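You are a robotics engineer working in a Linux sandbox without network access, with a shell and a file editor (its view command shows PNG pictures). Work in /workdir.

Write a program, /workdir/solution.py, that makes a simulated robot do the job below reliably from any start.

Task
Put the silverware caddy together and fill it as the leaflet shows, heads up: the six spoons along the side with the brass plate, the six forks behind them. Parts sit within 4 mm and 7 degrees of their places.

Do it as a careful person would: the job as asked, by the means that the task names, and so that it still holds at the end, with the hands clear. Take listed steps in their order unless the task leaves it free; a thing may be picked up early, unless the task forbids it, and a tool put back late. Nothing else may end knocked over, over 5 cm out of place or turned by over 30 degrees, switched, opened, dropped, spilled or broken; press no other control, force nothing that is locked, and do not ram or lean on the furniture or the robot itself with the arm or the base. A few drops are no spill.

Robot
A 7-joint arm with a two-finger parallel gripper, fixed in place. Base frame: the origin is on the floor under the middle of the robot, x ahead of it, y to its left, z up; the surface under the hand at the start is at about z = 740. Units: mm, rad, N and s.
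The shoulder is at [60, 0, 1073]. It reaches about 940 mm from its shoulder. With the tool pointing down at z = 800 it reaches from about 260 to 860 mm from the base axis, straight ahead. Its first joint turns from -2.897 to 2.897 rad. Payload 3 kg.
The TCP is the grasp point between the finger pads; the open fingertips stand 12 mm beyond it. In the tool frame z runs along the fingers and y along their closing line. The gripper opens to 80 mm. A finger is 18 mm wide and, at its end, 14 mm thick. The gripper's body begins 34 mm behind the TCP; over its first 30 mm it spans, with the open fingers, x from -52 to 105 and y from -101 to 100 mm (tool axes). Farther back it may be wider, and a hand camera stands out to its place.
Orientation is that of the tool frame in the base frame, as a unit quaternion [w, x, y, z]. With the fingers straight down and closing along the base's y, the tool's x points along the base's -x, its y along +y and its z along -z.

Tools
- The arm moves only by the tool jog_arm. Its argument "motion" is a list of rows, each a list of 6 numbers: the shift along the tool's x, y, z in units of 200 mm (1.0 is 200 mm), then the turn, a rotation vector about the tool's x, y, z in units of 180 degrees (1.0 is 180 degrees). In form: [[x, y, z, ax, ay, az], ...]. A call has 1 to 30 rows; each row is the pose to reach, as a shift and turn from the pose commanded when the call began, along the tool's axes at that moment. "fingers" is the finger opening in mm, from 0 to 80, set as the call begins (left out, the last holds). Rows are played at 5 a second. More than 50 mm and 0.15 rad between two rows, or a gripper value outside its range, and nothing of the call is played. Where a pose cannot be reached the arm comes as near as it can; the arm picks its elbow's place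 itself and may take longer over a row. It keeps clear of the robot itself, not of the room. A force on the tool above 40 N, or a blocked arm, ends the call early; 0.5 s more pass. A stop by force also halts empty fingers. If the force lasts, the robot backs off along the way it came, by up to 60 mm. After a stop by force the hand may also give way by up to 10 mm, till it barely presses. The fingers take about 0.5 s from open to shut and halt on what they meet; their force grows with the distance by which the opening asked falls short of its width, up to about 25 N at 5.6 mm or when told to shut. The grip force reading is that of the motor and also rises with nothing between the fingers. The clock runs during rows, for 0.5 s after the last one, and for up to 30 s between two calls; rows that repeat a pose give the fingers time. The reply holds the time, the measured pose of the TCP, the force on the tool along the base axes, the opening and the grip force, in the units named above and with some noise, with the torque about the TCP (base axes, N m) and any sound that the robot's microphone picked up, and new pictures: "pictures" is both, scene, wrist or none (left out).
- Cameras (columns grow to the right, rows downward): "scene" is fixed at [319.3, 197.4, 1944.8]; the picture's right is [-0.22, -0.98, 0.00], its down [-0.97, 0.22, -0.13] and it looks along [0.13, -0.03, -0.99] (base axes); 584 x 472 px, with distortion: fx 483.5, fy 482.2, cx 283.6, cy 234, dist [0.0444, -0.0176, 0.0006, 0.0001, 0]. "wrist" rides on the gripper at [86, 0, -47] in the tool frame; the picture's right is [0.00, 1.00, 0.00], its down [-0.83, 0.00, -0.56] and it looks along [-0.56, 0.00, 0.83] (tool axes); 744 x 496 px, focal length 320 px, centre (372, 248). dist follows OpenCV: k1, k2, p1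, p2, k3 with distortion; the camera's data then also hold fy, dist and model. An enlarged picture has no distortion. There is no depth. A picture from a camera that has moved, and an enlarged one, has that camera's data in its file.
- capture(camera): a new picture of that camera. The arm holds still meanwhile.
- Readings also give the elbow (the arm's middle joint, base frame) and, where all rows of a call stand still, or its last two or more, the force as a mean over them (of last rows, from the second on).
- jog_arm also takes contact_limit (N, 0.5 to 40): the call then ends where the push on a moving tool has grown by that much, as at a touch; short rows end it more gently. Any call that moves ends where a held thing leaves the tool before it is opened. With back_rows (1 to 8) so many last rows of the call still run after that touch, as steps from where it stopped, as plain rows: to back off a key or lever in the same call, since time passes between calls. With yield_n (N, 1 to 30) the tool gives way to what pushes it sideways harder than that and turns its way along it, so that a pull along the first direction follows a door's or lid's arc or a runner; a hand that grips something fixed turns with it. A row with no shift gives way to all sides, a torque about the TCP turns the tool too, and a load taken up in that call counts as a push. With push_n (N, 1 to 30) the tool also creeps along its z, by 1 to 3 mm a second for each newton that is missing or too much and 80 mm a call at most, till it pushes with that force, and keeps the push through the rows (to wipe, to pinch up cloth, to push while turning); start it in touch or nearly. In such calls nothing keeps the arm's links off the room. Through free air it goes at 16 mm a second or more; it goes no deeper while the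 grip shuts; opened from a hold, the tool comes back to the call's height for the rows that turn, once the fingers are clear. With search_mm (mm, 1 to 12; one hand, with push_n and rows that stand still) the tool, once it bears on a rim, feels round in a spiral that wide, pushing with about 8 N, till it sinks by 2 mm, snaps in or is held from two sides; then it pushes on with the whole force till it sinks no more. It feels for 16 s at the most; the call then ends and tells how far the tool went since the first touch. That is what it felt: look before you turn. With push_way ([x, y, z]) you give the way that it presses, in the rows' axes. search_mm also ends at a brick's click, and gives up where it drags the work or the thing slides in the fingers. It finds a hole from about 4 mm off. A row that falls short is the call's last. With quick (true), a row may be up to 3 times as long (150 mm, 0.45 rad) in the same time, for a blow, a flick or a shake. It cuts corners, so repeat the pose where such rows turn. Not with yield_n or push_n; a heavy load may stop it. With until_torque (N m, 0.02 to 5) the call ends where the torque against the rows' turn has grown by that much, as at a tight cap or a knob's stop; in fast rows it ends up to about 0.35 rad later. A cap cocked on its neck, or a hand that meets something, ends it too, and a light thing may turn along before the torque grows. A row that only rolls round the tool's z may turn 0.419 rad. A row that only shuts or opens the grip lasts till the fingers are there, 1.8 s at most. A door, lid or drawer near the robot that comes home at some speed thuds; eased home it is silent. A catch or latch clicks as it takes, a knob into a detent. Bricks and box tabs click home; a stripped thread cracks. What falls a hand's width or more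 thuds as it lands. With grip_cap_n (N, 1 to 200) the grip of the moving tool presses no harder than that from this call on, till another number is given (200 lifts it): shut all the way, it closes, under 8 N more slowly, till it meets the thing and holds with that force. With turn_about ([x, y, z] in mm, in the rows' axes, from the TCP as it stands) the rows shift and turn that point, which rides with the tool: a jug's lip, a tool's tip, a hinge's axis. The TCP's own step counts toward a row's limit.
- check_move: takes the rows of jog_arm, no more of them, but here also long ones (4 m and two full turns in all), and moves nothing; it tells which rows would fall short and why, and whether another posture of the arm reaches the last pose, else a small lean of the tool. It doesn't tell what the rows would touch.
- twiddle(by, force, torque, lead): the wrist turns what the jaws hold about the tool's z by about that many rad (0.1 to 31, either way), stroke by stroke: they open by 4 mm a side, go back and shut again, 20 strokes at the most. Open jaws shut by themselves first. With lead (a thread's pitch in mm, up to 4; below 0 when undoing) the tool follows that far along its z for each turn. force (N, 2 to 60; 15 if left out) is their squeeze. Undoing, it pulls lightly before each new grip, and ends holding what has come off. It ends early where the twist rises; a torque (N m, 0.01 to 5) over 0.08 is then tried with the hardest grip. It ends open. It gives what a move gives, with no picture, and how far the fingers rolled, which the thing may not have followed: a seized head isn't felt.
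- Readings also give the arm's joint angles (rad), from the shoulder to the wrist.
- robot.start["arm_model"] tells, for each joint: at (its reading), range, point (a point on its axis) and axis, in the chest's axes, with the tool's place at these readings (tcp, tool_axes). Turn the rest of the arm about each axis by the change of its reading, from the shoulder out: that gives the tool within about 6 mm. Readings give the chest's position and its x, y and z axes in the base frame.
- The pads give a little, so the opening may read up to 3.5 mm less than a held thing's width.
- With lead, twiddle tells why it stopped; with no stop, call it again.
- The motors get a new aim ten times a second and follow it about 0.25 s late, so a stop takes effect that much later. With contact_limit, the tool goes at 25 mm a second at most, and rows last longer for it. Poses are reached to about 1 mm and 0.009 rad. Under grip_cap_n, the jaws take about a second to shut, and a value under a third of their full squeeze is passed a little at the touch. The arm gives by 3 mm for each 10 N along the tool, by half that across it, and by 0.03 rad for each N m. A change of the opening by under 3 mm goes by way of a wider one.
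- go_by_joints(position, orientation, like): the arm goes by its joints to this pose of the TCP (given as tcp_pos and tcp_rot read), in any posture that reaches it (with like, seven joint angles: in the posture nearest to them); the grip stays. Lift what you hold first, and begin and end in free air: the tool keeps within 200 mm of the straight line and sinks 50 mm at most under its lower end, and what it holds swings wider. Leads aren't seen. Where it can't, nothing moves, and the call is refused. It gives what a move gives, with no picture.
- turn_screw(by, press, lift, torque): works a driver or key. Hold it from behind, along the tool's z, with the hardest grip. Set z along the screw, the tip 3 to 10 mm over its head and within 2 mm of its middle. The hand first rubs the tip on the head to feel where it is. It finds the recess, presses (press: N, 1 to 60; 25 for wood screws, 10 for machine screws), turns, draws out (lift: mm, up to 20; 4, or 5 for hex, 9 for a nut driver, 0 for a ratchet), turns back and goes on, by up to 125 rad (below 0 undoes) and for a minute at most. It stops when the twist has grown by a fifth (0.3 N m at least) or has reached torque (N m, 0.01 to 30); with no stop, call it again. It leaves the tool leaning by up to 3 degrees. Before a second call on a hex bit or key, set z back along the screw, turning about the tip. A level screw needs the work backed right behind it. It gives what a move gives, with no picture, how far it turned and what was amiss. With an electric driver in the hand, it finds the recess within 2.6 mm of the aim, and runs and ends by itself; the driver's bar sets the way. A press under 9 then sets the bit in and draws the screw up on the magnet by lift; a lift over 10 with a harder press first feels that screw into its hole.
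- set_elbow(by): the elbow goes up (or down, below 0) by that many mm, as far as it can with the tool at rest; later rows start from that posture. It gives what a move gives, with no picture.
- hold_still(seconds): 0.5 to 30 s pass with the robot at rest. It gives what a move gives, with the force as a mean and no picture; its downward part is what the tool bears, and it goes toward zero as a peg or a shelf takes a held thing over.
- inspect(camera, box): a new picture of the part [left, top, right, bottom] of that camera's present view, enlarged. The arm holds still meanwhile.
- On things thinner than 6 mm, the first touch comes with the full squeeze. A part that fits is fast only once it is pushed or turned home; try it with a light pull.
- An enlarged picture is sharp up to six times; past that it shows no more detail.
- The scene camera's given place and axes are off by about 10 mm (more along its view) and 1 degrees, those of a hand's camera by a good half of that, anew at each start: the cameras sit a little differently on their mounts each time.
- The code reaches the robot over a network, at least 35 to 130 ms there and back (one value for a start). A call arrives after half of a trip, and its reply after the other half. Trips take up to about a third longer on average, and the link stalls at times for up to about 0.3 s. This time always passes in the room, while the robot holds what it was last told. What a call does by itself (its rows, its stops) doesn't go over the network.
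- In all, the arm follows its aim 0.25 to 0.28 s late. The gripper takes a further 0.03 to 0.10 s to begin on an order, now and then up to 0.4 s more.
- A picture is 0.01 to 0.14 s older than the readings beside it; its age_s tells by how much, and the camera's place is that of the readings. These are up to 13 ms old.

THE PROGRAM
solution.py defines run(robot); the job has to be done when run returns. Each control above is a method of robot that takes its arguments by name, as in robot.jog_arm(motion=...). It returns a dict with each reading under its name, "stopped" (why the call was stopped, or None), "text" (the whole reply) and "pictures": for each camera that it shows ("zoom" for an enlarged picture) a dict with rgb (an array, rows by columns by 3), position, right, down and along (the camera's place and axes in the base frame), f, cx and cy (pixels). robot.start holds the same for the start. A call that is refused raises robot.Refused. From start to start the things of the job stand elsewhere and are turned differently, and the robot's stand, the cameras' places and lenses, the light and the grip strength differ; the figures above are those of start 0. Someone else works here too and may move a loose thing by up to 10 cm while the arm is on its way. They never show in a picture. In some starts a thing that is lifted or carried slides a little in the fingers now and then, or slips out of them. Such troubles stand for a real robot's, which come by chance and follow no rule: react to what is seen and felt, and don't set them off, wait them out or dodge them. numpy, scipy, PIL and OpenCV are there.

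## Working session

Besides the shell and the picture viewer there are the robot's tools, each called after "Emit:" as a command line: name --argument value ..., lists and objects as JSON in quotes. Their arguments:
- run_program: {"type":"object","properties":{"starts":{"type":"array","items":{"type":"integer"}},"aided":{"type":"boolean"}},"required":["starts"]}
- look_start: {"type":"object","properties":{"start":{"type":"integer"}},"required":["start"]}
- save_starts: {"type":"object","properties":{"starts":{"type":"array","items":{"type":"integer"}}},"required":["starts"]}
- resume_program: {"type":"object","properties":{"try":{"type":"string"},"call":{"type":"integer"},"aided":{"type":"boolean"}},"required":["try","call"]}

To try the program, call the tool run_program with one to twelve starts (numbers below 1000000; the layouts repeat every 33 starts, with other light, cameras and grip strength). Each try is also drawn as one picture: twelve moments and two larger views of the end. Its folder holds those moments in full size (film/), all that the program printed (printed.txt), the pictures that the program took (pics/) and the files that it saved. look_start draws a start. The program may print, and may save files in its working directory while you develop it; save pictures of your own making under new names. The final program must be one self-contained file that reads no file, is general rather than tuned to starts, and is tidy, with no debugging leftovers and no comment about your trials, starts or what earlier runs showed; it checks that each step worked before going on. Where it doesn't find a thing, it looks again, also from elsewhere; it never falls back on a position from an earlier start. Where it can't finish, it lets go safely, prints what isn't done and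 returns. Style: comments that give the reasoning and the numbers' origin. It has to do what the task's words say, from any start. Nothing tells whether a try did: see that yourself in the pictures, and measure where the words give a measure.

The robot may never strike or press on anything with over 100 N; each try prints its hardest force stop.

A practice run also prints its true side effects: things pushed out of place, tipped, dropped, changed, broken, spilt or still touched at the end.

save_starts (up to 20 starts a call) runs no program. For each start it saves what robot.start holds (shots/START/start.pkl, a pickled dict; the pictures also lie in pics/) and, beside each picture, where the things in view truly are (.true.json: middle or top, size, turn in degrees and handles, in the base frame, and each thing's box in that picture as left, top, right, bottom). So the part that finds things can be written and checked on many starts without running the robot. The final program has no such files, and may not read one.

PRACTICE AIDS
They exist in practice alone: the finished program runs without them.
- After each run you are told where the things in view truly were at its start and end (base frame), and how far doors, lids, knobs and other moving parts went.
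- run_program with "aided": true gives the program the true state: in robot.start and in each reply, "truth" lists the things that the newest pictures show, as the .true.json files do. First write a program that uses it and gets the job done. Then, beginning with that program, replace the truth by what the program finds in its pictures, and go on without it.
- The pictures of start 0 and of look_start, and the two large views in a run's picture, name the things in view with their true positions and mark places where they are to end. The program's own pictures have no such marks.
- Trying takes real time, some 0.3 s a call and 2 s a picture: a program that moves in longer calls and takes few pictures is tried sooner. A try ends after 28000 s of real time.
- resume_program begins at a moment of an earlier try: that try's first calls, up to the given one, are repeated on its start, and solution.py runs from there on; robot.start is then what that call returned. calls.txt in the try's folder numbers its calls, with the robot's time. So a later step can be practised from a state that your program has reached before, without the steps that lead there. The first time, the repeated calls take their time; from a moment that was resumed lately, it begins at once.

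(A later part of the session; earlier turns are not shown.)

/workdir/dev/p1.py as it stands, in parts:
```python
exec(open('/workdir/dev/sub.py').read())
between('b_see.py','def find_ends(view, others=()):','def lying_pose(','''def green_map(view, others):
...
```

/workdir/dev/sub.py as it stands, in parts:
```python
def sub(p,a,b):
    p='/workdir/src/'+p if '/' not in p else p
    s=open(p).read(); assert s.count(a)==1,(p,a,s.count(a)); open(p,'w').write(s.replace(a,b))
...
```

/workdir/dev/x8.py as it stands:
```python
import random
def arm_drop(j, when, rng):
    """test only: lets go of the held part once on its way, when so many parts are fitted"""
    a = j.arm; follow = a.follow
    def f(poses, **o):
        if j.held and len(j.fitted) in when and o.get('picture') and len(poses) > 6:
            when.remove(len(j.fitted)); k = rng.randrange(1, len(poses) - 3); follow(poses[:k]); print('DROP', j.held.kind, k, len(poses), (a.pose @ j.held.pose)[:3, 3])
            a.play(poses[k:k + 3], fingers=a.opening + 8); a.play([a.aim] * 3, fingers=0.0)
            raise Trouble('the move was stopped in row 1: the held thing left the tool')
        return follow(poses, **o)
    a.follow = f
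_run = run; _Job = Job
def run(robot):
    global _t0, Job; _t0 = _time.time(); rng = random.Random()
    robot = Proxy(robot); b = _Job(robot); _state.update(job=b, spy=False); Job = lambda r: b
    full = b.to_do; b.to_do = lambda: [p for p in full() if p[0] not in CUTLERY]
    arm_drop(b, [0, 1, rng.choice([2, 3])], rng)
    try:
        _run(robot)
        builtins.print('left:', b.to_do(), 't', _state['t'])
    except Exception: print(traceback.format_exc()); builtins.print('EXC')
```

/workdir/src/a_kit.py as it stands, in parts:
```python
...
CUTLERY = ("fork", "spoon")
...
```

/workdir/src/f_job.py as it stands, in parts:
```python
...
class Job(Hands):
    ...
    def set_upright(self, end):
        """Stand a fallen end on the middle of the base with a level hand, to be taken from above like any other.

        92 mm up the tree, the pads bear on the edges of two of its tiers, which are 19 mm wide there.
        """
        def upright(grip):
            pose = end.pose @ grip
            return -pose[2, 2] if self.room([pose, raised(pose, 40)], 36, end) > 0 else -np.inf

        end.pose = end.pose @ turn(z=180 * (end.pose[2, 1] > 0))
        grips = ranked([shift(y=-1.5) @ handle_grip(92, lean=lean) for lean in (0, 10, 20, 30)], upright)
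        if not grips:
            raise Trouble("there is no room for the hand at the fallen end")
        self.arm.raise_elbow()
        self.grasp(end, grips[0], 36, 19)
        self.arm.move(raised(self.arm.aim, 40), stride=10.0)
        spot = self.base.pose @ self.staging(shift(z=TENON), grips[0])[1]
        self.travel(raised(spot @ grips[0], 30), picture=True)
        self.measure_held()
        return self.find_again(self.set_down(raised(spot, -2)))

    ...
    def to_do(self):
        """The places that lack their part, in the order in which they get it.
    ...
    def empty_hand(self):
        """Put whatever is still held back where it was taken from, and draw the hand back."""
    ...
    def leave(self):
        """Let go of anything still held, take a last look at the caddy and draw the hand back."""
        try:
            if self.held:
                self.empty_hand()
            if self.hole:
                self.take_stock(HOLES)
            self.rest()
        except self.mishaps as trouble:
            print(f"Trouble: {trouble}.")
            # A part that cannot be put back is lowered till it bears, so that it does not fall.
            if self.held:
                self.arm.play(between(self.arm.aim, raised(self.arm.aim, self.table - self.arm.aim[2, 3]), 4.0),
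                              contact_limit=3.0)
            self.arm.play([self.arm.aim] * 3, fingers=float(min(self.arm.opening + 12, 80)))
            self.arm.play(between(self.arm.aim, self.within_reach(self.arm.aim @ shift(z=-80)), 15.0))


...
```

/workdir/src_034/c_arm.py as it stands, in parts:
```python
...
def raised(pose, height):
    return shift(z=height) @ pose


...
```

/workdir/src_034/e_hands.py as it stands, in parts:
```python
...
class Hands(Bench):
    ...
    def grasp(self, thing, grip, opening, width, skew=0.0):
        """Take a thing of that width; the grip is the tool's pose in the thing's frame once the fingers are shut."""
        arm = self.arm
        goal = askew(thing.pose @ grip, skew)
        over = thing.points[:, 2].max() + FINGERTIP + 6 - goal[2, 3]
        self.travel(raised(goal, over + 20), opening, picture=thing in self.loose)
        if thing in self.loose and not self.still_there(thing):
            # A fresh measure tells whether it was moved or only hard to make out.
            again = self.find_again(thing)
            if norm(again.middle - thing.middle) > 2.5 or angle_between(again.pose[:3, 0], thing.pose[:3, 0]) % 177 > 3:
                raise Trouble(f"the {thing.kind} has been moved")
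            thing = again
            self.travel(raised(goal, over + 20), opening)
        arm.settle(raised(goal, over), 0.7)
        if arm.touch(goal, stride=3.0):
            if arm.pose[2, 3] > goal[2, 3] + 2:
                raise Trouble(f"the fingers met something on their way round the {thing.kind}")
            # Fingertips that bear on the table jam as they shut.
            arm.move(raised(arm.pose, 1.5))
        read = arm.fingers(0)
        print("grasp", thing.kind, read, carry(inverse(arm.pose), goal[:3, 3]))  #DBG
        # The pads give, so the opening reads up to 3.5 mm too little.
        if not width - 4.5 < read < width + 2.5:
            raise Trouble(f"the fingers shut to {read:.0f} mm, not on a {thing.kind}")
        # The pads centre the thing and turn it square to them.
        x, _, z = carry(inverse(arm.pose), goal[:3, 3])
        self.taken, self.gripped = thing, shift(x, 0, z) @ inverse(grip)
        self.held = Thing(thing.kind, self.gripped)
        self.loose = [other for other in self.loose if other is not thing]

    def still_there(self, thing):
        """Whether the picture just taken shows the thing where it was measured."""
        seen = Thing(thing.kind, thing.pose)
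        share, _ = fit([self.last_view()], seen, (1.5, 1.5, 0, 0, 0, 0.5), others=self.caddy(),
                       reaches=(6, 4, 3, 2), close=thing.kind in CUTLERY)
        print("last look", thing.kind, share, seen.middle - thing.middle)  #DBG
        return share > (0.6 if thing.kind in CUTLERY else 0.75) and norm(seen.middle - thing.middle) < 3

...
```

Emit:
run_program --starts '[198,199,200,201,202,203]' --aided true

```text
start 198: the program ran to its end; ended at 463 s after 152 calls; force stops 0; side effects: caddy end1 is still touched; picture: runs/038_start198/film.png
truly, at the start (base frame, mm): slate caddy base middle [610.0, 129.0, 753.0], turned -89.0 degrees; pine tree end middle [462.0, 239.0, 813.0], turned -109.0 degrees; pine tree end middle [461.0, 51.0, 813.0], turned -100.0 degrees; caddy rail middle [597.0, 332.0, 746.0], turned 0.0 degrees; caddy rail middle [576.0, -80.0, 746.0], turned 2.0 degrees; bistro fork middle [540.0, 383.0, 747.0], turned -91.0 degrees; bistro fork middle [541.0, 435.0, 747.0], turned -89.0 degrees; bistro fork middle [547.0, 478.0, 747.0], turned -90.0 degrees; bistro fork middle [535.0, 520.0, 747.0], turned -92.0 degrees; bistro fork middle [526.0, 569.0, 747.0], turned -89.0 degrees; bistro fork middle [662.0, 651.0, 747.0], turned -84.0 degrees; bistro spoon middle [532.0, -151.0, 747.0], turned -92.0 degrees; bistro spoon middle [538.0, -193.0, 747.0], turned -89.0 degrees; bistro spoon middle [544.0, -242.0, 747.0], turned -90.0 degrees; bistro spoon middle [526.0, -291.0, 747.0], turned -90.0 degrees; bistro spoon middle [538.0, -334.0, 747.0], turned -89.0 degrees
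truly, at the end (base frame, mm): slate caddy base middle [610.0, 129.0, 753.0], turned -89.0 degrees; pine tree end middle [488.0, 99.0, 1142.0], turned 103.0 degrees; pine tree end middle [461.0, 51.0, 813.0], turned -100.0 degrees; caddy rail middle [597.0, 332.0, 746.0], turned 0.0 degrees; caddy rail middle [576.0, -80.0, 746.0], turned 2.0 degrees; bistro fork middle [540.0, 383.0, 747.0], turned -91.0 degrees; bistro fork middle [541.0, 435.0, 747.0], turned -89.0 degrees; bistro fork middle [547.0, 478.0, 747.0], turned -90.0 degrees; bistro fork middle [535.0, 520.0, 747.0], turned -92.0 degrees; bistro fork middle [526.0, 569.0, 747.0], turned -89.0 degrees; bistro fork middle [662.0, 651.0, 747.0], turned -84.0 degrees; bistro spoon middle [532.0, -151.0, 747.0], turned -92.0 degrees; bistro spoon middle [538.0, -193.0, 747.0], turned -89.0 degrees; bistro spoon middle [544.0, -242.0, 747.0], turned -90.0 degrees; bistro spoon middle [526.0, -291.0, 747.0], turned -90.0 degrees; bistro spoon middle [538.0, -334.0, 747.0], turned -89.0 degrees
left: [('end', -147.0, 0.0), ('end', 147.0, 0.0), ('rail', 0.0, 34.0), ('rail', 0.0, -34.0)] t 463.4

start 199: the program ran to its end; ended at 551 s after 185 calls; force stops 0; side effects: caddy end2 is still touched; picture: runs/038_start199/film.png
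truly, at the start (base frame, mm): slate caddy base middle [483.0, 418.0, 753.0], turned -45.0 degrees; pine tree end middle [307.0, 408.0, 813.0], turned -50.0 degrees; pine tree end middle [395.0, 299.0, 813.0], turned -28.0 degrees; caddy rail middle [295.0, 544.0, 746.0], turned 45.0 degrees; caddy rail middle [593.0, 251.0, 746.0], turned 45.0 degrees; bistro fork middle [227.0, 557.0, 747.0], turned -47.0 degrees; bistro fork middle [182.0, 582.0, 747.0], turned -45.0 degrees; bistro fork middle [155.0, 619.0, 747.0], turned -45.0 degrees; bistro fork middle [116.0, 640.0, 747.0], turned -47.0 degrees; bistro fork middle [85.0, 680.0, 747.0], turned -43.0 degrees; bistro fork middle [41.0, 758.0, 747.0], turned -41.0 degrees; bistro spoon middle [614.0, 201.0, 747.0], turned -45.0 degrees; bistro spoon middle [623.0, 138.0, 747.0], turned -43.0 degrees; bistro spoon middle [662.0, 108.0, 747.0], turned -45.0 degrees; bistro spoon middle [688.0, 64.0, 747.0], turned -47.0 degrees; bistro spoon middle [723.0, 39.0, 747.0], turned -43.0 degrees
truly, at the end (base frame, mm): slate caddy base middle [483.0, 418.0, 753.0], turned -45.0 degrees; pine tree end middle [380.0, 522.0, 818.0], turned -135.0 degrees; pine tree end middle [373.0, 309.0, 1142.0], turned -45.0 degrees; caddy rail middle [295.0, 544.0, 746.0], turned 45.0 degrees; caddy rail middle [593.0, 251.0, 746.0], turned 45.0 degrees; bistro fork middle [227.0, 557.0, 747.0], turned -47.0 degrees; bistro fork middle [182.0, 582.0, 747.0], turned -45.0 degrees; bistro fork middle [155.0, 619.0, 747.0], turned -45.0 degrees; bistro fork middle [116.0, 640.0, 747.0], turned -47.0 degrees; bistro fork middle [85.0, 680.0, 747.0], turned -43.0 degrees; bistro fork middle [41.0, 758.0, 747.0], turned -41.0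 degrees; bistro spoon middle [614.0, 201.0, 747.0], turned -45.0 degrees; bistro spoon middle [623.0, 138.0, 747.0], turned -43.0 degrees; bistro spoon middle [662.0, 108.0, 747.0], turned -45.0 degrees; bistro spoon middle [688.0, 64.0, 747.0], turned -47.0 degrees; bistro spoon middle [723.0, 39.0, 747.0], turned -43.0 degrees
left: [('end', 147.0, 0.0), ('rail', 0.0, 34.0), ('rail', 0.0, -34.0)] t 550.7

start 200: the program ran to its end; ended at 513 s after 177 calls; force stops 0; side effects: caddy end2 is still touched; picture: runs/038_start200/film.png
truly, at the start (base frame, mm): slate caddy base middle [560.0, 534.0, 753.0], turned -46.0 degrees; pine tree end middle [429.0, 474.0, 813.0], turned -78.0 degrees; pine tree end middle [482.0, 344.0, 813.0], turned -73.0 degrees; caddy rail middle [353.0, 616.0, 746.0], turned 45.0 degrees; caddy rail middle [673.0, 344.0, 746.0], turned 48.0 degrees; bistro fork middle [295.0, 628.0, 747.0], turned -49.0 degrees; bistro fork middle [280.0, 681.0, 747.0], turned -44.0 degrees; bistro fork middle [226.0, 689.0, 747.0], turned -45.0 degrees; bistro fork middle [193.0, 719.0, 747.0], turned -47.0 degrees; bistro fork middle [156.0, 751.0, 747.0], turned -43.0 degrees; bistro fork middle [99.0, 808.0, 747.0], turned -40.0 degrees; bistro spoon middle [656.0, 234.0, 747.0], turned -46.0 degrees; bistro spoon middle [694.0, 209.0, 747.0], turned -43.0 degrees; bistro spoon middle [733.0, 178.0, 747.0], turned -45.0 degrees; bistro spoon middle [759.0, 135.0, 747.0], turned -47.0 degrees; bistro spoon middle [793.0, 109.0, 747.0], turned -43.0 degrees
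truly, at the end (base frame, mm): slate caddy base middle [560.0, 534.0, 753.0], turned -46.0 degrees; pine tree end middle [457.0, 640.0, 818.0], turned -136.0 degrees; pine tree end middle [347.0, 306.0, 1110.0], turned 137.0 degrees; caddy rail middle [353.0, 616.0, 746.0], turned 45.0 degrees; caddy rail middle [673.0, 344.0, 746.0], turned 48.0 degrees; bistro fork middle [295.0, 628.0, 747.0], turned -49.0 degrees; bistro fork middle [280.0, 681.0, 747.0], turned -44.0 degrees; bistro fork middle [226.0, 689.0, 747.0], turned -45.0 degrees; bistro fork middle [193.0, 719.0, 747.0], turned -47.0 degrees; bistro fork middle [156.0, 751.0, 747.0], turned -43.0 degrees; bistro fork middle [99.0, 808.0, 747.0], turned -40.0 degrees; bistro spoon middle [656.0, 234.0, 747.0], turned -46.0 degrees; bistro spoon middle [694.0, 209.0, 747.0], turned -43.0 degrees; bistro spoon middle [733.0, 178.0, 747.0], turned -45.0 degrees; bistro spoon middle [759.0, 135.0, 747.0], turned -47.0 degrees; bistro spoon middle [793.0, 109.0, 747.0], turned -43.0 degrees
left: [('end', 147.0, 0.0), ('rail', 0.0, 34.0), ('rail', 0.0, -34.0)] t 513.0

start 201: the program ran to its end; ended at 437 s after 135 calls; force stops 0; side effects: none; picture: runs/038_start201/film.png
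truly, at the start (base frame, mm): slate caddy base middle [487.0, 501.0, 753.0], turned -44.0 degrees; pine tree end middle [313.0, 489.0, 813.0], turned -17.0 degrees; pine tree end middle [470.0, 346.0, 813.0], turned -35.0 degrees; caddy rail middle [308.0, 630.0, 746.0], turned 45.0 degrees; caddy rail middle [603.0, 326.0, 746.0], turned 44.0 degrees; bistro fork middle [236.0, 625.0, 747.0], turned -44.0 degrees; bistro fork middle [181.0, 655.0, 747.0], turned -43.0 degrees; bistro fork middle [155.0, 689.0, 747.0], turned -45.0 degrees; bistro fork middle [116.0, 711.0, 747.0], turned -47.0 degrees; bistro fork middle [115.0, 774.0, 747.0], turned -45.0 degrees; bistro fork middle [27.0, 807.0, 747.0], turned -26.0 degrees; bistro spoon middle [589.0, 235.0, 747.0], turned -47.0 degrees; bistro spoon middle [623.0, 209.0, 747.0], turned -43.0 degrees; bistro spoon middle [662.0, 178.0, 747.0], turned -45.0 degrees; bistro spoon middle [688.0, 135.0, 747.0], turned -47.0 degrees; bistro spoon middle [723.0, 109.0, 747.0], turned -43.0 degrees
truly, at the end (base frame, mm): slate caddy base middle [487.0, 501.0, 753.0], turned -44.0 degrees; pine tree end middle [299.0, 621.0, 763.0], turned -117.0 degrees; pine tree end middle [470.0, 346.0, 813.0], turned -35.0 degrees; caddy rail middle [308.0, 630.0, 746.0], turned 45.0 degrees; caddy rail middle [603.0, 326.0, 746.0], turned 44.0 degrees; bistro fork middle [239.0, 624.0, 747.0], turned -45.0 degrees; bistro fork middle [181.0, 655.0, 747.0], turned -43.0 degrees; bistro fork middle [155.0, 689.0, 747.0], turned -45.0 degrees; bistro fork middle [116.0, 711.0, 747.0], turned -47.0 degrees; bistro fork middle [115.0, 774.0, 747.0], turned -45.0 degrees; bistro fork middle [27.0, 807.0, 747.0], turned -26.0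 degrees; bistro spoon middle [589.0, 235.0, 747.0], turned -47.0 degrees; bistro spoon middle [623.0, 209.0, 747.0], turned -43.0 degrees; bistro spoon middle [662.0, 178.0, 747.0], turned -45.0 degrees; bistro spoon middle [688.0, 135.0, 747.0], turned -47.0 degrees; bistro spoon middle [723.0, 109.0, 747.0], turned -43.0 degrees
left: [('end', -147.0, 0.0), ('end', 147.0, 0.0), ('rail', 0.0, 34.0), ('rail', 0.0, -34.0)] t 436.7

start 202: the program ran to its end; ended at 439 s after 150 calls; force stops 0; side effects: caddy end1 is still touched; picture: runs/038_start202/film.png
truly, at the start (base frame, mm): slate caddy base middle [532.0, 483.0, 753.0], turned -45.0 degrees; pine tree end middle [323.0, 457.0, 813.0], turned -58.0 degrees; pine tree end middle [487.0, 289.0, 813.0], turned -52.0 degrees; caddy rail middle [329.0, 586.0, 746.0], turned 45.0 degrees; caddy rail middle [635.0, 307.0, 746.0], turned 46.0 degrees; bistro fork middle [246.0, 585.0, 747.0], turned -43.0 degrees; bistro fork middle [216.0, 620.0, 747.0], turned -43.0 degrees; bistro fork middle [190.0, 654.0, 747.0], turned -45.0 degrees; bistro fork middle [152.0, 676.0, 747.0], turned -46.0 degrees; bistro fork middle [103.0, 692.0, 747.0], turned -43.0 degrees; bistro fork middle [118.0, 811.0, 747.0], turned -47.0 degrees; bistro spoon middle [619.0, 207.0, 747.0], turned -40.0 degrees; bistro spoon middle [658.0, 174.0, 747.0], turned -43.0 degrees; bistro spoon middle [697.0, 143.0, 747.0], turned -45.0 degrees; bistro spoon middle [724.0, 100.0, 747.0], turned -46.0 degrees; bistro spoon middle [758.0, 74.0, 747.0], turned -43.0 degrees
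truly, at the end (base frame, mm): slate caddy base middle [532.0, 483.0, 753.0], turned -45.0 degrees; pine tree end middle [365.0, 313.0, 1133.0], turned -44.0 degrees; pine tree end middle [487.0, 289.0, 813.0], turned -52.0 degrees; caddy rail middle [329.0, 586.0, 746.0], turned 45.0 degrees; caddy rail middle [635.0, 307.0, 746.0], turned 46.0 degrees; bistro fork middle [246.0, 585.0, 747.0], turned -43.0 degrees; bistro fork middle [216.0, 620.0, 747.0], turned -43.0 degrees; bistro fork middle [190.0, 654.0, 747.0], turned -45.0 degrees; bistro fork middle [152.0, 676.0, 747.0], turned -46.0 degrees; bistro fork middle [103.0, 692.0, 747.0], turned -43.0 degrees; bistro fork middle [118.0, 811.0, 747.0], turned -47.0 degrees; bistro spoon middle [619.0, 207.0, 747.0], turned -40.0 degrees; bistro spoon middle [658.0, 174.0, 747.0], turned -43.0 degrees; bistro spoon middle [697.0, 143.0, 747.0], turned -45.0 degrees; bistro spoon middle [724.0, 100.0, 747.0], turned -46.0 degrees; bistro spoon middle [758.0, 74.0, 747.0], turned -43.0 degrees
left: [('end', -147.0, 0.0), ('end', 147.0, 0.0), ('rail', 0.0, 34.0), ('rail', 0.0, -34.0)] t 438.5

start 203: the program ran to its end; ended at 642 s after 210 calls; force stops 0; side effects: caddy end2 is still touched; picture: runs/038_start203/film.png
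truly, at the start (base frame, mm): slate caddy base middle [553.0, 515.0, 753.0], turned -51.0 degrees; pine tree end middle [394.0, 492.0, 813.0], turned -46.0 degrees; pine tree end middle [491.0, 366.0, 813.0], turned -75.0 degrees; caddy rail middle [352.0, 620.0, 746.0], turned 45.0 degrees; caddy rail middle [667.0, 320.0, 746.0], turned 46.0 degrees; bistro fork middle [286.0, 630.0, 747.0], turned -45.0 degrees; bistro fork middle [251.0, 655.0, 747.0], turned -43.0 degrees; bistro fork middle [226.0, 689.0, 747.0], turned -45.0 degrees; bistro fork middle [173.0, 702.0, 747.0], turned -44.0 degrees; bistro fork middle [156.0, 751.0, 747.0], turned -43.0 degrees; bistro fork middle [103.0, 792.0, 747.0], turned -50.0 degrees; bistro spoon middle [659.0, 235.0, 747.0], turned -47.0 degrees; bistro spoon middle [694.0, 209.0, 747.0], turned -43.0 degrees; bistro spoon middle [733.0, 178.0, 747.0], turned -45.0 degrees; bistro spoon middle [759.0, 135.0, 747.0], turned -47.0 degrees; bistro spoon middle [793.0, 109.0, 747.0], turned -43.0 degrees
truly, at the end (base frame, mm): slate caddy base middle [553.0, 515.0, 753.0], turned -51.0 degrees; pine tree end middle [460.0, 629.0, 818.0], turned -141.0 degrees; pine tree end middle [365.0, 318.0, 1142.0], turned 136.0 degrees; caddy rail middle [352.0, 620.0, 746.0], turned 45.0 degrees; caddy rail middle [667.0, 320.0, 746.0], turned 46.0 degrees; bistro fork middle [286.0, 630.0, 747.0], turned -45.0 degrees; bistro fork middle [251.0, 655.0, 747.0], turned -43.0 degrees; bistro fork middle [226.0, 689.0, 747.0], turned -45.0 degrees; bistro fork middle [173.0, 702.0, 747.0], turned -44.0 degrees; bistro fork middle [156.0, 751.0, 747.0], turned -43.0 degrees; bistro fork middle [103.0, 792.0, 747.0], turned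 -50.0 degrees; bistro spoon middle [659.0, 235.0, 747.0], turned -47.0 degrees; bistro spoon middle [694.0, 209.0, 747.0], turned -43.0 degrees; bistro spoon middle [733.0, 178.0, 747.0], turned -45.0 degrees; bistro spoon middle [759.0, 135.0, 747.0], turned -47.0 degrees; bistro spoon middle [793.0, 109.0, 747.0], turned -43.0 degrees
left: [('end', 147.0, 0.0), ('rail', 0.0, 34.0), ('rail', 0.0, -34.0)] t 641.8
```

```bash
cd /workdir; for s in 198 201 200; do echo == $s; cut -c1-220 runs/038_start$s/out.txt | head -48; done
```

```text
== 198
[8 41s] calib 0.85 0.72 [610.5  128.37 766.  ] 90.93
[8 41s] brass [0.82 0.07]
[11 54s] table 0.3
[12 55s] lacking -180.51 ('end', -147.0, 0.0)
[15 69s] end [0.95 0.88] [461.21  51.39 813.3 ] 0.39 0.72
[15 69s] end [0.94 0.84] [462.29 239.53 813.3 ] 0.33 0.8
[15 69s] choose 4.87 [ 0.  0. 90.] 40.06 -25.74
[16 80s] last look end 1.0 [0.13 0.13 0.  ]
[22 89s] grasp end 11.4 [0.59 3.3  0.48]
[23 91s] held end 2 0.96 [-0.78 -0.05  2.11] [0.02 0.16 0.02] [-0.54 -0.07  2.11]
[24 92s] DROP end 3 13 [478.53 243.12 804.32]
[26 95s] Trouble: the move was stopped in row 1: the held thing left the tool.
[27 96s]    truth [('end', [545.0, 212.0, 772.0], -117.0, 87), ('end', [461.0, 51.0, 813.0], -100.0, 0)] tcp [526.9 258.  894.2]
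[33 107s] base 0.84 [0.14 0.03 0.  ]
[35 113s] end [0.87 0.87] [545.81 211.74 771.53] 0.0 87.07
[35 113s] end [0.21 0.28] [468.18  63.88 772.24] 0.0 35.25
[37 125s] end [0.96 0.91] [545.38 212.15 771.78] 0.0 87.15
[37 125s] lacking -180.51 ('end', -147.0, 0.0)
[39 135s] end [0.97 0.92] [545.41 212.23 772.62] 0.0 87.14
[40 147s] last look end 0.73 [ 0.9  -0.26  0.  ]
[42 155s] end [0.95 0.91] [545.37 212.16 772.31] 0.0 87.26
[48 173s] grasp end 23.7 [ 0.62 -0.83  0.65]
[48 173s] Trouble: the fingers shut to 24 mm, not on a end.
[49 174s]    truth [('end', [545.0, 212.0, 772.0], -118.0, 87), ('end', [461.0, 51.0, 813.0], -100.0, 0)] tcp [579.6 193.7 783.7]
[55 188s] base 0.83 [-0.    0.79  0.  ]
[55 188s] lacking -180.51 ('end', -147.0, 0.0)
[57 195s] end [0.96 0.92] [545.03 211.8  772.53] 0.0 87.51
[58 206s] last look end 0.58 [ 1.29 -0.96  0.  ]
[60 214s] end [0.97 0.95] [545.08 211.81 771.89] 0.0 87.51
[64 230s] grasp end 23.4 [ 0.28  0.12 -0.44]
[64 230s] Trouble: the fingers shut to 23 mm, not on a end.
[65 231s]    truth [('end', [545.0, 212.0, 772.0], -117.0, 87), ('end', [461.0, 51.0, 813.0], -100.0, 0)] tcp [579.9 193.6 782.3]
[71 246s] base 0.83 [0.45 0.37 0.  ]
[71 246s] lacking -180.51 ('end', -147.0, 0.0)
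[73 252s] end [0.96 0.94] [544.9  211.91 771.76] 0.0 87.26
[74 264s] last look end 0.72 [-0.09 -0.07  0.  ]
[76 272s] end [0.95 0.93] [544.89 211.84 772.39] 0.0 87.42
[83 291s] grasp end 23.2 [-0.13  0.52 -0.78]
[83 291s] Trouble: the fingers shut to 23 mm, not on a end.
[84 291s]    truth [('end', [545.0, 212.0, 772.0], -116.0, 87), ('end', [461.0, 51.0, 813.0], -100.0, 0)] tcp [580.4 194.1 781.4]
[90 306s] base 0.84 [-0.03  0.07  0.  ]
[90 306s] lacking -180.51 ('end', -147.0, 0.0)
[92 312s] end [0.96 0.93] [544.72 212.25 771.94] 0.0 87.26
[93 324s] last look end 0.83 [ 0.42 -0.18  0.  ]
[98 330s] grasp end 22.7 [-1.77  0.33 -1.34]
[98 330s] Trouble: the fingers shut to 23 mm, not on a end.
[99 331s]    truth [('end', [545.0, 212.0, 772.0], -116.0, 87), ('end', [461.0, 51.0, 813.0], -100.0, 0)] tcp [581.9 194.1 781.1]
[106 347s] base 0.83 [0.35 0.4  0.  ]
== 201
[6 25s] calib 0.86 0.71 [486.4  501.05 766.  ] 136.4
[6 25s] brass [0.9  0.12]
[9 37s] table 0.2
[10 38s] lacking -103.23 ('rail', 0.0, 34.0)
[13 52s] end [0.97 0.78] [312.76 489.08 813.2 ] 0.05 0.37
[13 52s] choose 4.77 [ 0.  0. 90.] 100.59 -15.62
[14 62s] last look end 0.97 [-0.07  0.2   0.  ]
[17 69s] grasp end 11.7 [0.12 0.19 0.3 ]
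[18 70s] held end 2 0.96 [-0.46  0.13  1.76] [0.17 0.53 0.08] [ 0.38 -0.13  1.75]
[19 74s] DROP end 15 19 [370.96 586.83 803.  ]
[21 77s] Trouble: the move was stopped in row 1: the held thing left the tool.
[22 78s]    truth [('end', [298.0, 618.0, 763.0], -112.0, 99)] tcp [379.1 601.9 894.1]
[28 91s] base 0.91 [-0.35  0.4   0.  ]
[30 99s] end [0.89 0.79] [297.49 617.72 763.73] 0.0 99.2
[32 108s] end [0.88 0.9 ] [297.52 618.31 763.26] 0.0 98.58
[32 108s] lacking -103.23 ('rail', 0.0, 34.0)
[34 119s] end [0.91 0.87] [297.69 618.41 763.1 ] 0.0 98.67
[35 127s] last look end 0.75 [ 1.13 -0.88  0.  ]
[37 136s] end [0.87 0.83] [297.51 618.15 763.39] 0.0 98.76
[41 150s] grasp end 22.7 [-0.66 -0.35 -0.85]
[41 150s] Trouble: the fingers shut to 23 mm, not on a end.
[42 151s]    truth [('end', [298.0, 618.0, 763.0], -113.0, 99)] tcp [259.6 634.5 764.5]
[48 164s] base 0.9 [0.28 0.17 0.  ]
[48 164s] lacking -103.23 ('rail', 0.0, 34.0)
[50 171s] end [0.85 0.9 ] [297.75 618.25 763.41] 0.0 98.61
[51 180s] last look end 0.74 [ 1.45 -0.44  0.  ]
[53 189s] end [0.87 0.89] [297.96 618.38 763.2 ] 0.0 98.43
[57 202s] grasp end 23.3 [ 0.77 -0.53 -0.  ]
[57 202s] Trouble: the fingers shut to 23 mm, not on a end.
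[58 203s]    truth [('end', [299.0, 619.0, 764.0], -113.0, 99)] tcp [261.  634.2 765.9]
[64 217s] base 0.9 [-0.46  0.12  0.  ]
[64 217s] lacking -103.23 ('rail', 0.0, 34.0)
[66 224s] end [0.9  0.88] [298.25 619.1  763.31] 0.0 98.58
[67 232s] last look end 0.77 [ 1.06 -0.91  0.  ]
[70 238s] grasp end 23.0 [-0.85  0.17 -0.73]
[70 238s] Trouble: the fingers shut to 23 mm, not on a end.
[71 238s]    truth [('end', [299.0, 619.0, 764.0], -113.0, 99)] tcp [259.9 635.1 764.9]
[77 252s] base 0.91 [-0.43  0.21  0.  ]
[77 252s] lacking -103.23 ('rail', 0.0, 34.0)
[79 259s] end [0.89 0.84] [298.42 618.78 763.02] 0.0 98.6
[80 268s] last look end 0.66 [ 1.77 -1.05  0.  ]
[82 276s] end [0.89 0.88] [298.18 619.   763.48] 0.0 98.7
[86 290s] grasp end 23.3 [-0.12  0.16 -0.64]
[86 290s] Trouble: the fingers shut to 23 mm, not on a end.
[87 291s]    truth [('end', [298.0, 619.0, 764.0], -113.0, 99)] tcp [260.8 634.7 764.8]
[93 305s] base 0.9 [-0.42 -0.46  0.  ]
[93 305s] lacking -103.23 ('rail', 0.0, 34.0)
[95 312s] end [0.89 0.9 ] [298.08 619.14 762.93] 0.0 98.45
== 200
[6 24s] calib 0.91 0.85 [559.88 534.31 766.  ] 133.86
[6 24s] brass [0.89 0.08]
[9 37s] table 0.4
[10 37s] lacking -29.48 ('rail', 0.0, 34.0)
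[13 51s] end [0.85 0.87] [481.16 343.92 813.4 ] 0.25 0.97
[13 51s] end [0.89 0.83] [429.47 474.06 813.4 ] 0.05 1.0
[13 51s] choose 4.87 [ 0.  0. 90.] 50.05 -14.28
[14 61s] last look end 0.96 [ 0.04 -0.05  0.  ]
[18 68s] grasp end 11.4 [-0.61  1.13 -0.3 ]
[19 70s] held end 2 0.73 [-0.69  0.15  4.11] [0.08 0.26 0.19] [-0.28  0.03  4.11]
[20 71s] DROP end 2 12 [429.52 475.42 803.59]
[22 74s] Trouble: the move was stopped in row 1: the held thing left the tool.
[23 74s]    truth [('end', [429.0, 474.0, 813.0], -78.0, 0), ('end', [482.0, 344.0, 813.0], -73.0, 0)] tcp [442.4 533.  897. ]
[29 87s] base 0.94 [0.23 0.64 0.  ]
[31 92s] end [0.86 0.84] [429.28 474.09 813.4 ] 0.4 0.67
[31 92s] end [0.85 0.43] [481.49 342.9  813.4 ] -0.7 1.06
[33 104s] end [0.91 0.86] [481.37 343.44 813.4 ] 0.15 0.82
[33 104s] end [0.91 0.85] [429.3  474.63 813.4 ] -0.14 0.79
[33 104s] lacking -29.48 ('rail', 0.0, 34.0)
[35 114s] end [0.88 0.88] [481.97 343.5  813.4 ] -1.05 0.62
[35 114s] end [0.91 0.81] [429.61 474.81 813.4 ] -0.18 0.84
[35 114s] choose 4.87 [ 0.  0. 90.] 49.65 -14.28
[36 125s] last look end 0.89 [-0.39 -0.32  0.  ]
[40 132s] grasp end 11.6 [ 0.01 -0.11  0.2 ]
[41 134s] held end 9 0.74 [-0.8   0.15  3.05] [-0.15  0.56  0.06] [0.07 0.38 3.04]
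[42 138s] held end 2 0.92 [ 0.88  0.09 -2.02] [-0.19  0.37  0.19] [ 1.46  0.4  -2.02]
[45 144s] stop end -5.0 [-0.23  0.09 -0.6 ] [-0.01, -0.03, 0.05]
[48 149s] confirm ('end', -147.0, 0.0) 0.76 [-0.88 -0.32  0.  ]
[48 149s] FITTED ('end', -147.0, 0.0) [('end', [457.0, 640.0, 818.0], -136.0, 0)] [458.03 640.3  818.4 ] -46.14 real 198 cpu 41
[50 155s] end [0.84 0.81] [481.21 344.23 813.4 ] 0.25 0.87
[50 155s] choose 4.88 [ 0.  0. 90.] 67.54 8.41
[51 164s] last look end 0.77 [0.13 0.16 0.  ]
[55 172s] grasp end 11.8 [-1.19 -0.68  0.9 ]
[56 173s] held end 9 0.72 [-0.68  0.35  6.98] [ 0.22 -0.58  0.43] [-1.6  -0.01  6.96]
[57 176s] DROP end 4 12 [524.5  368.02 803.33]
[59 179s] Trouble: the move was stopped in row 1: the held thing left the tool.
[60 179s]    truth [('end', [565.0, 453.0, 777.0], -12.0, 70)] tcp [593.3 395.9 901.2]
[66 192s] base 0.81 [-0.43  0.23  0.  ]
[68 198s] end [0.8  0.89] [565.06 453.92 777.25] 0.0 69.83
[70 210s] end [0.8  0.96] [564.54 452.9  777.85] 0.0 70.2
[72 220s] end [0.83 0.94] [564.49 453.45 777.6 ] 0.0 70.82
[74 233s] last look end 0.88 [ 0.09 -0.05  0.  ]
[77 238s] grasp end 24.0 [-0.53 -0.62 -1.63]
[77 238s] Trouble: the fingers shut to 24 mm, not on a end.
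[78 239s]    truth [('end', [457.0, 640.0, 818.0], -136.0, 0), ('end', [565.0, 453.0, 777.0], -12.0, 70)] tcp [566.7 488.2 799.2]
[85 257s] base 0.8 [ 0.32 -0.04  0.  ]
[87 263s] end [0.83 0.95] [564.69 453.15 777.74] 0.0 70.06
[89 276s] last look end 0.84 [-0.08  0.29  0.  ]
```

```bash
cd /workdir; for s in 198 199 202; do echo == $s; cut -c1-220 runs/038_start$s/out.txt | grep -v "^\S* \S* \(end\|lacking\|base\)" | tail -22; done
```

```text
== 198
[83 291s] Trouble: the fingers shut to 23 mm, not on a end.
[84 291s]    truth [('end', [545.0, 212.0, 772.0], -116.0, 87), ('end', [461.0, 51.0, 813.0], -100.0, 0)] tcp [580.4 194.1 781.4]
[93 324s] last look end 0.83 [ 0.42 -0.18  0.  ]
[98 330s] grasp end 22.7 [-1.77  0.33 -1.34]
[98 330s] Trouble: the fingers shut to 23 mm, not on a end.
[99 331s]    truth [('end', [545.0, 212.0, 772.0], -116.0, 87), ('end', [461.0, 51.0, 813.0], -100.0, 0)] tcp [581.9 194.1 781.1]
[109 364s] last look end 0.79 [-0.18  0.24  0.  ]
[113 370s] grasp end 23.5 [-0.22  0.78 -0.26]
[113 370s] Trouble: the fingers shut to 24 mm, not on a end.
[114 371s]    truth [('end', [545.0, 213.0, 772.0], -115.0, 87), ('end', [461.0, 51.0, 813.0], -100.0, 0)] tcp [581.2 195.3 782. ]
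[124 404s] last look end 0.79 [0.3  0.07 0.  ]
[131 412s] grasp end 23.5 [ 0.28 -0.79 -1.1 ]
[131 412s] Trouble: the fingers shut to 24 mm, not on a end.
[132 413s]    truth [('end', [545.0, 212.0, 772.0], -116.0, 87), ('end', [461.0, 51.0, 813.0], -100.0, 0)] tcp [580.2 194.9 781.7]
[142 446s] last look end 0.77 [0.25 0.09 0.  ]
[148 453s] grasp end 24.2 [0.99 0.25 0.1 ]
[148 453s] Trouble: the fingers shut to 24 mm, not on a end.
[149 454s]    truth [('end', [545.0, 212.0, 772.0], -116.0, 87), ('end', [461.0, 51.0, 813.0], -100.0, 0)] tcp [579.5 195.2 782.5]
[152 463s] Not done: the end at x = -147, y = 0 on the base.
[152 463s] Not done: the end at x = 147, y = 0 on the base.
[152 463s] Not done: the rail at x = 0, y = 34 on the base.
[152 463s] Not done: the rail at x = 0, y = -34 on the base.
== 199
[117 366s] grasp end 23.7 [ 0.04 -0.03  0.36]
[117 366s] Trouble: the fingers shut to 24 mm, not on a end.
[118 366s]    truth [('end', [380.0, 522.0, 818.0], -135.0, 0), ('end', [479.0, 335.0, 772.0], -28.0, 90)] tcp [460.1 299.8 781.1]
[127 392s] last look end 0.67 [0.41 0.65 0.  ]
[134 410s] grasp end 24.0 [ 0.33 -0.29  0.52]
[134 410s] Trouble: the fingers shut to 24 mm, not on a end.
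[135 411s]    truth [('end', [380.0, 522.0, 818.0], -135.0, 0), ('end', [479.0, 336.0, 772.0], -29.0, 90)] tcp [459.9 300.6 781.5]
[144 437s] last look end 0.64 [0.22 0.8  0.  ]
[150 455s] grasp end 23.4 [0.45 0.54 0.18]
[150 455s] Trouble: the fingers shut to 23 mm, not on a end.
[151 456s]    truth [('end', [380.0, 522.0, 818.0], -135.0, 0), ('end', [479.0, 336.0, 772.0], -28.0, 90)] tcp [460.5 300.3 780.9]
[160 482s] last look end 0.69 [0.18 1.03 0.  ]
[166 500s] grasp end 23.8 [0.56 0.33 0.02]
[166 500s] Trouble: the fingers shut to 24 mm, not on a end.
[167 501s]    truth [('end', [380.0, 522.0, 818.0], -135.0, 0), ('end', [480.0, 336.0, 772.0], -27.0, 90)] tcp [461.5 300.5 781.3]
[176 526s] last look end 0.59 [0.28 0.59 0.  ]
[182 545s] grasp end 23.7 [ 0.45 -0.21  0.04]
[182 545s] Trouble: the fingers shut to 24 mm, not on a end.
[183 546s]    truth [('end', [380.0, 522.0, 818.0], -135.0, 0), ('end', [480.0, 336.0, 772.0], -27.0, 90)] tcp [461.3 300.1 780.7]
[185 551s] Not done: the end at x = 147, y = 0 on the base.
[185 551s] Not done: the rail at x = 0, y = 34 on the base.
[185 551s] Not done: the rail at x = 0, y = -34 on the base.
== 202
[78 243s] Trouble: the fingers shut to 23 mm, not on a end.
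[79 244s]    truth [('end', [308.0, 517.0, 765.0], -46.0, 89)] tcp [279.  489.7 776.2]
[88 271s] last look end 0.7 [ 1.73 -0.14  0.  ]
[94 290s] grasp end 24.1 [ 0.93 -0.92 -0.42]
[94 290s] Trouble: the fingers shut to 24 mm, not on a end.
[95 290s]    truth [('end', [308.0, 517.0, 765.0], -46.0, 89)] tcp [279.5 490.9 774.5]
[104 317s] last look end 0.63 [ 1.19 -0.03  0.  ]
[112 337s] grasp end 24.1 [ 1.37  0.38 -0.18]
[112 337s] Trouble: the fingers shut to 24 mm, not on a end.
[113 338s]    truth [('end', [309.0, 517.0, 765.0], -45.0, 88)] tcp [280.1 490.1 776.3]
[122 365s] last look end 0.6 [ 0.79 -0.04  0.  ]
[130 385s] grasp end 24.6 [1.42 0.34 1.09]
[130 385s] Trouble: the fingers shut to 25 mm, not on a end.
[131 386s]    truth [('end', [309.0, 517.0, 765.0], -44.0, 88)] tcp [281.6 490.1 776.6]
[140 413s] last look end 0.72 [0.06 1.4  0.  ]
[147 432s] grasp end 24.5 [0.45 0.17 0.57]
[147 432s] Trouble: the fingers shut to 24 mm, not on a end.
[148 433s]    truth [('end', [311.0, 517.0, 768.0], -44.0, 78)] tcp [285.3 490.7 786.8]
[150 438s] Not done: the end at x = -147, y = 0 on the base.
[150 438s] Not done: the end at x = 147, y = 0 on the base.
[150 438s] Not done: the rail at x = 0, y = 34 on the base.
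[150 438s] Not done: the rail at x = 0, y = -34 on the base.
```

```bash
cd /workdir; python3 - <<'EOF'
exec(open('/workdir/dev/sub.py').read())
sub('f_job.py','92 mm up the tree, the pads bear on the edges of two of its tiers, which are 19 mm wide there.','92 mm up the tree the fingers are clear of the pegs, and the tree is 24 mm wide between the pads.')
sub('f_job.py','raised(pose, 40)], 36, end)','raised(pose, 40)], 42, end)')
sub('f_job.py','self.grasp(end, grips[0], 36, 19)','self.grasp(end, grips[0], 42, 24)')
sub('f_job.py','''            if self.held:
                self.empty_hand()
''','''            if self.to_do():
                self.empty_hand()
''')
sub('e_hands.py','share > (0.6 if thing.kind in CUTLERY else 0.75)','share > (0.75 if thing.stands else 0.6)')
sub('e_hands.py','''f"the fingers shut to {read:.0f} mm, not on a {thing.kind}"''','''f"the fingers shut to {read:.0f} mm, which is not the {thing.kind}'s width"''')
EOF
dev/build.sh dev/x8.py
```

```text
2031 solution.py
```

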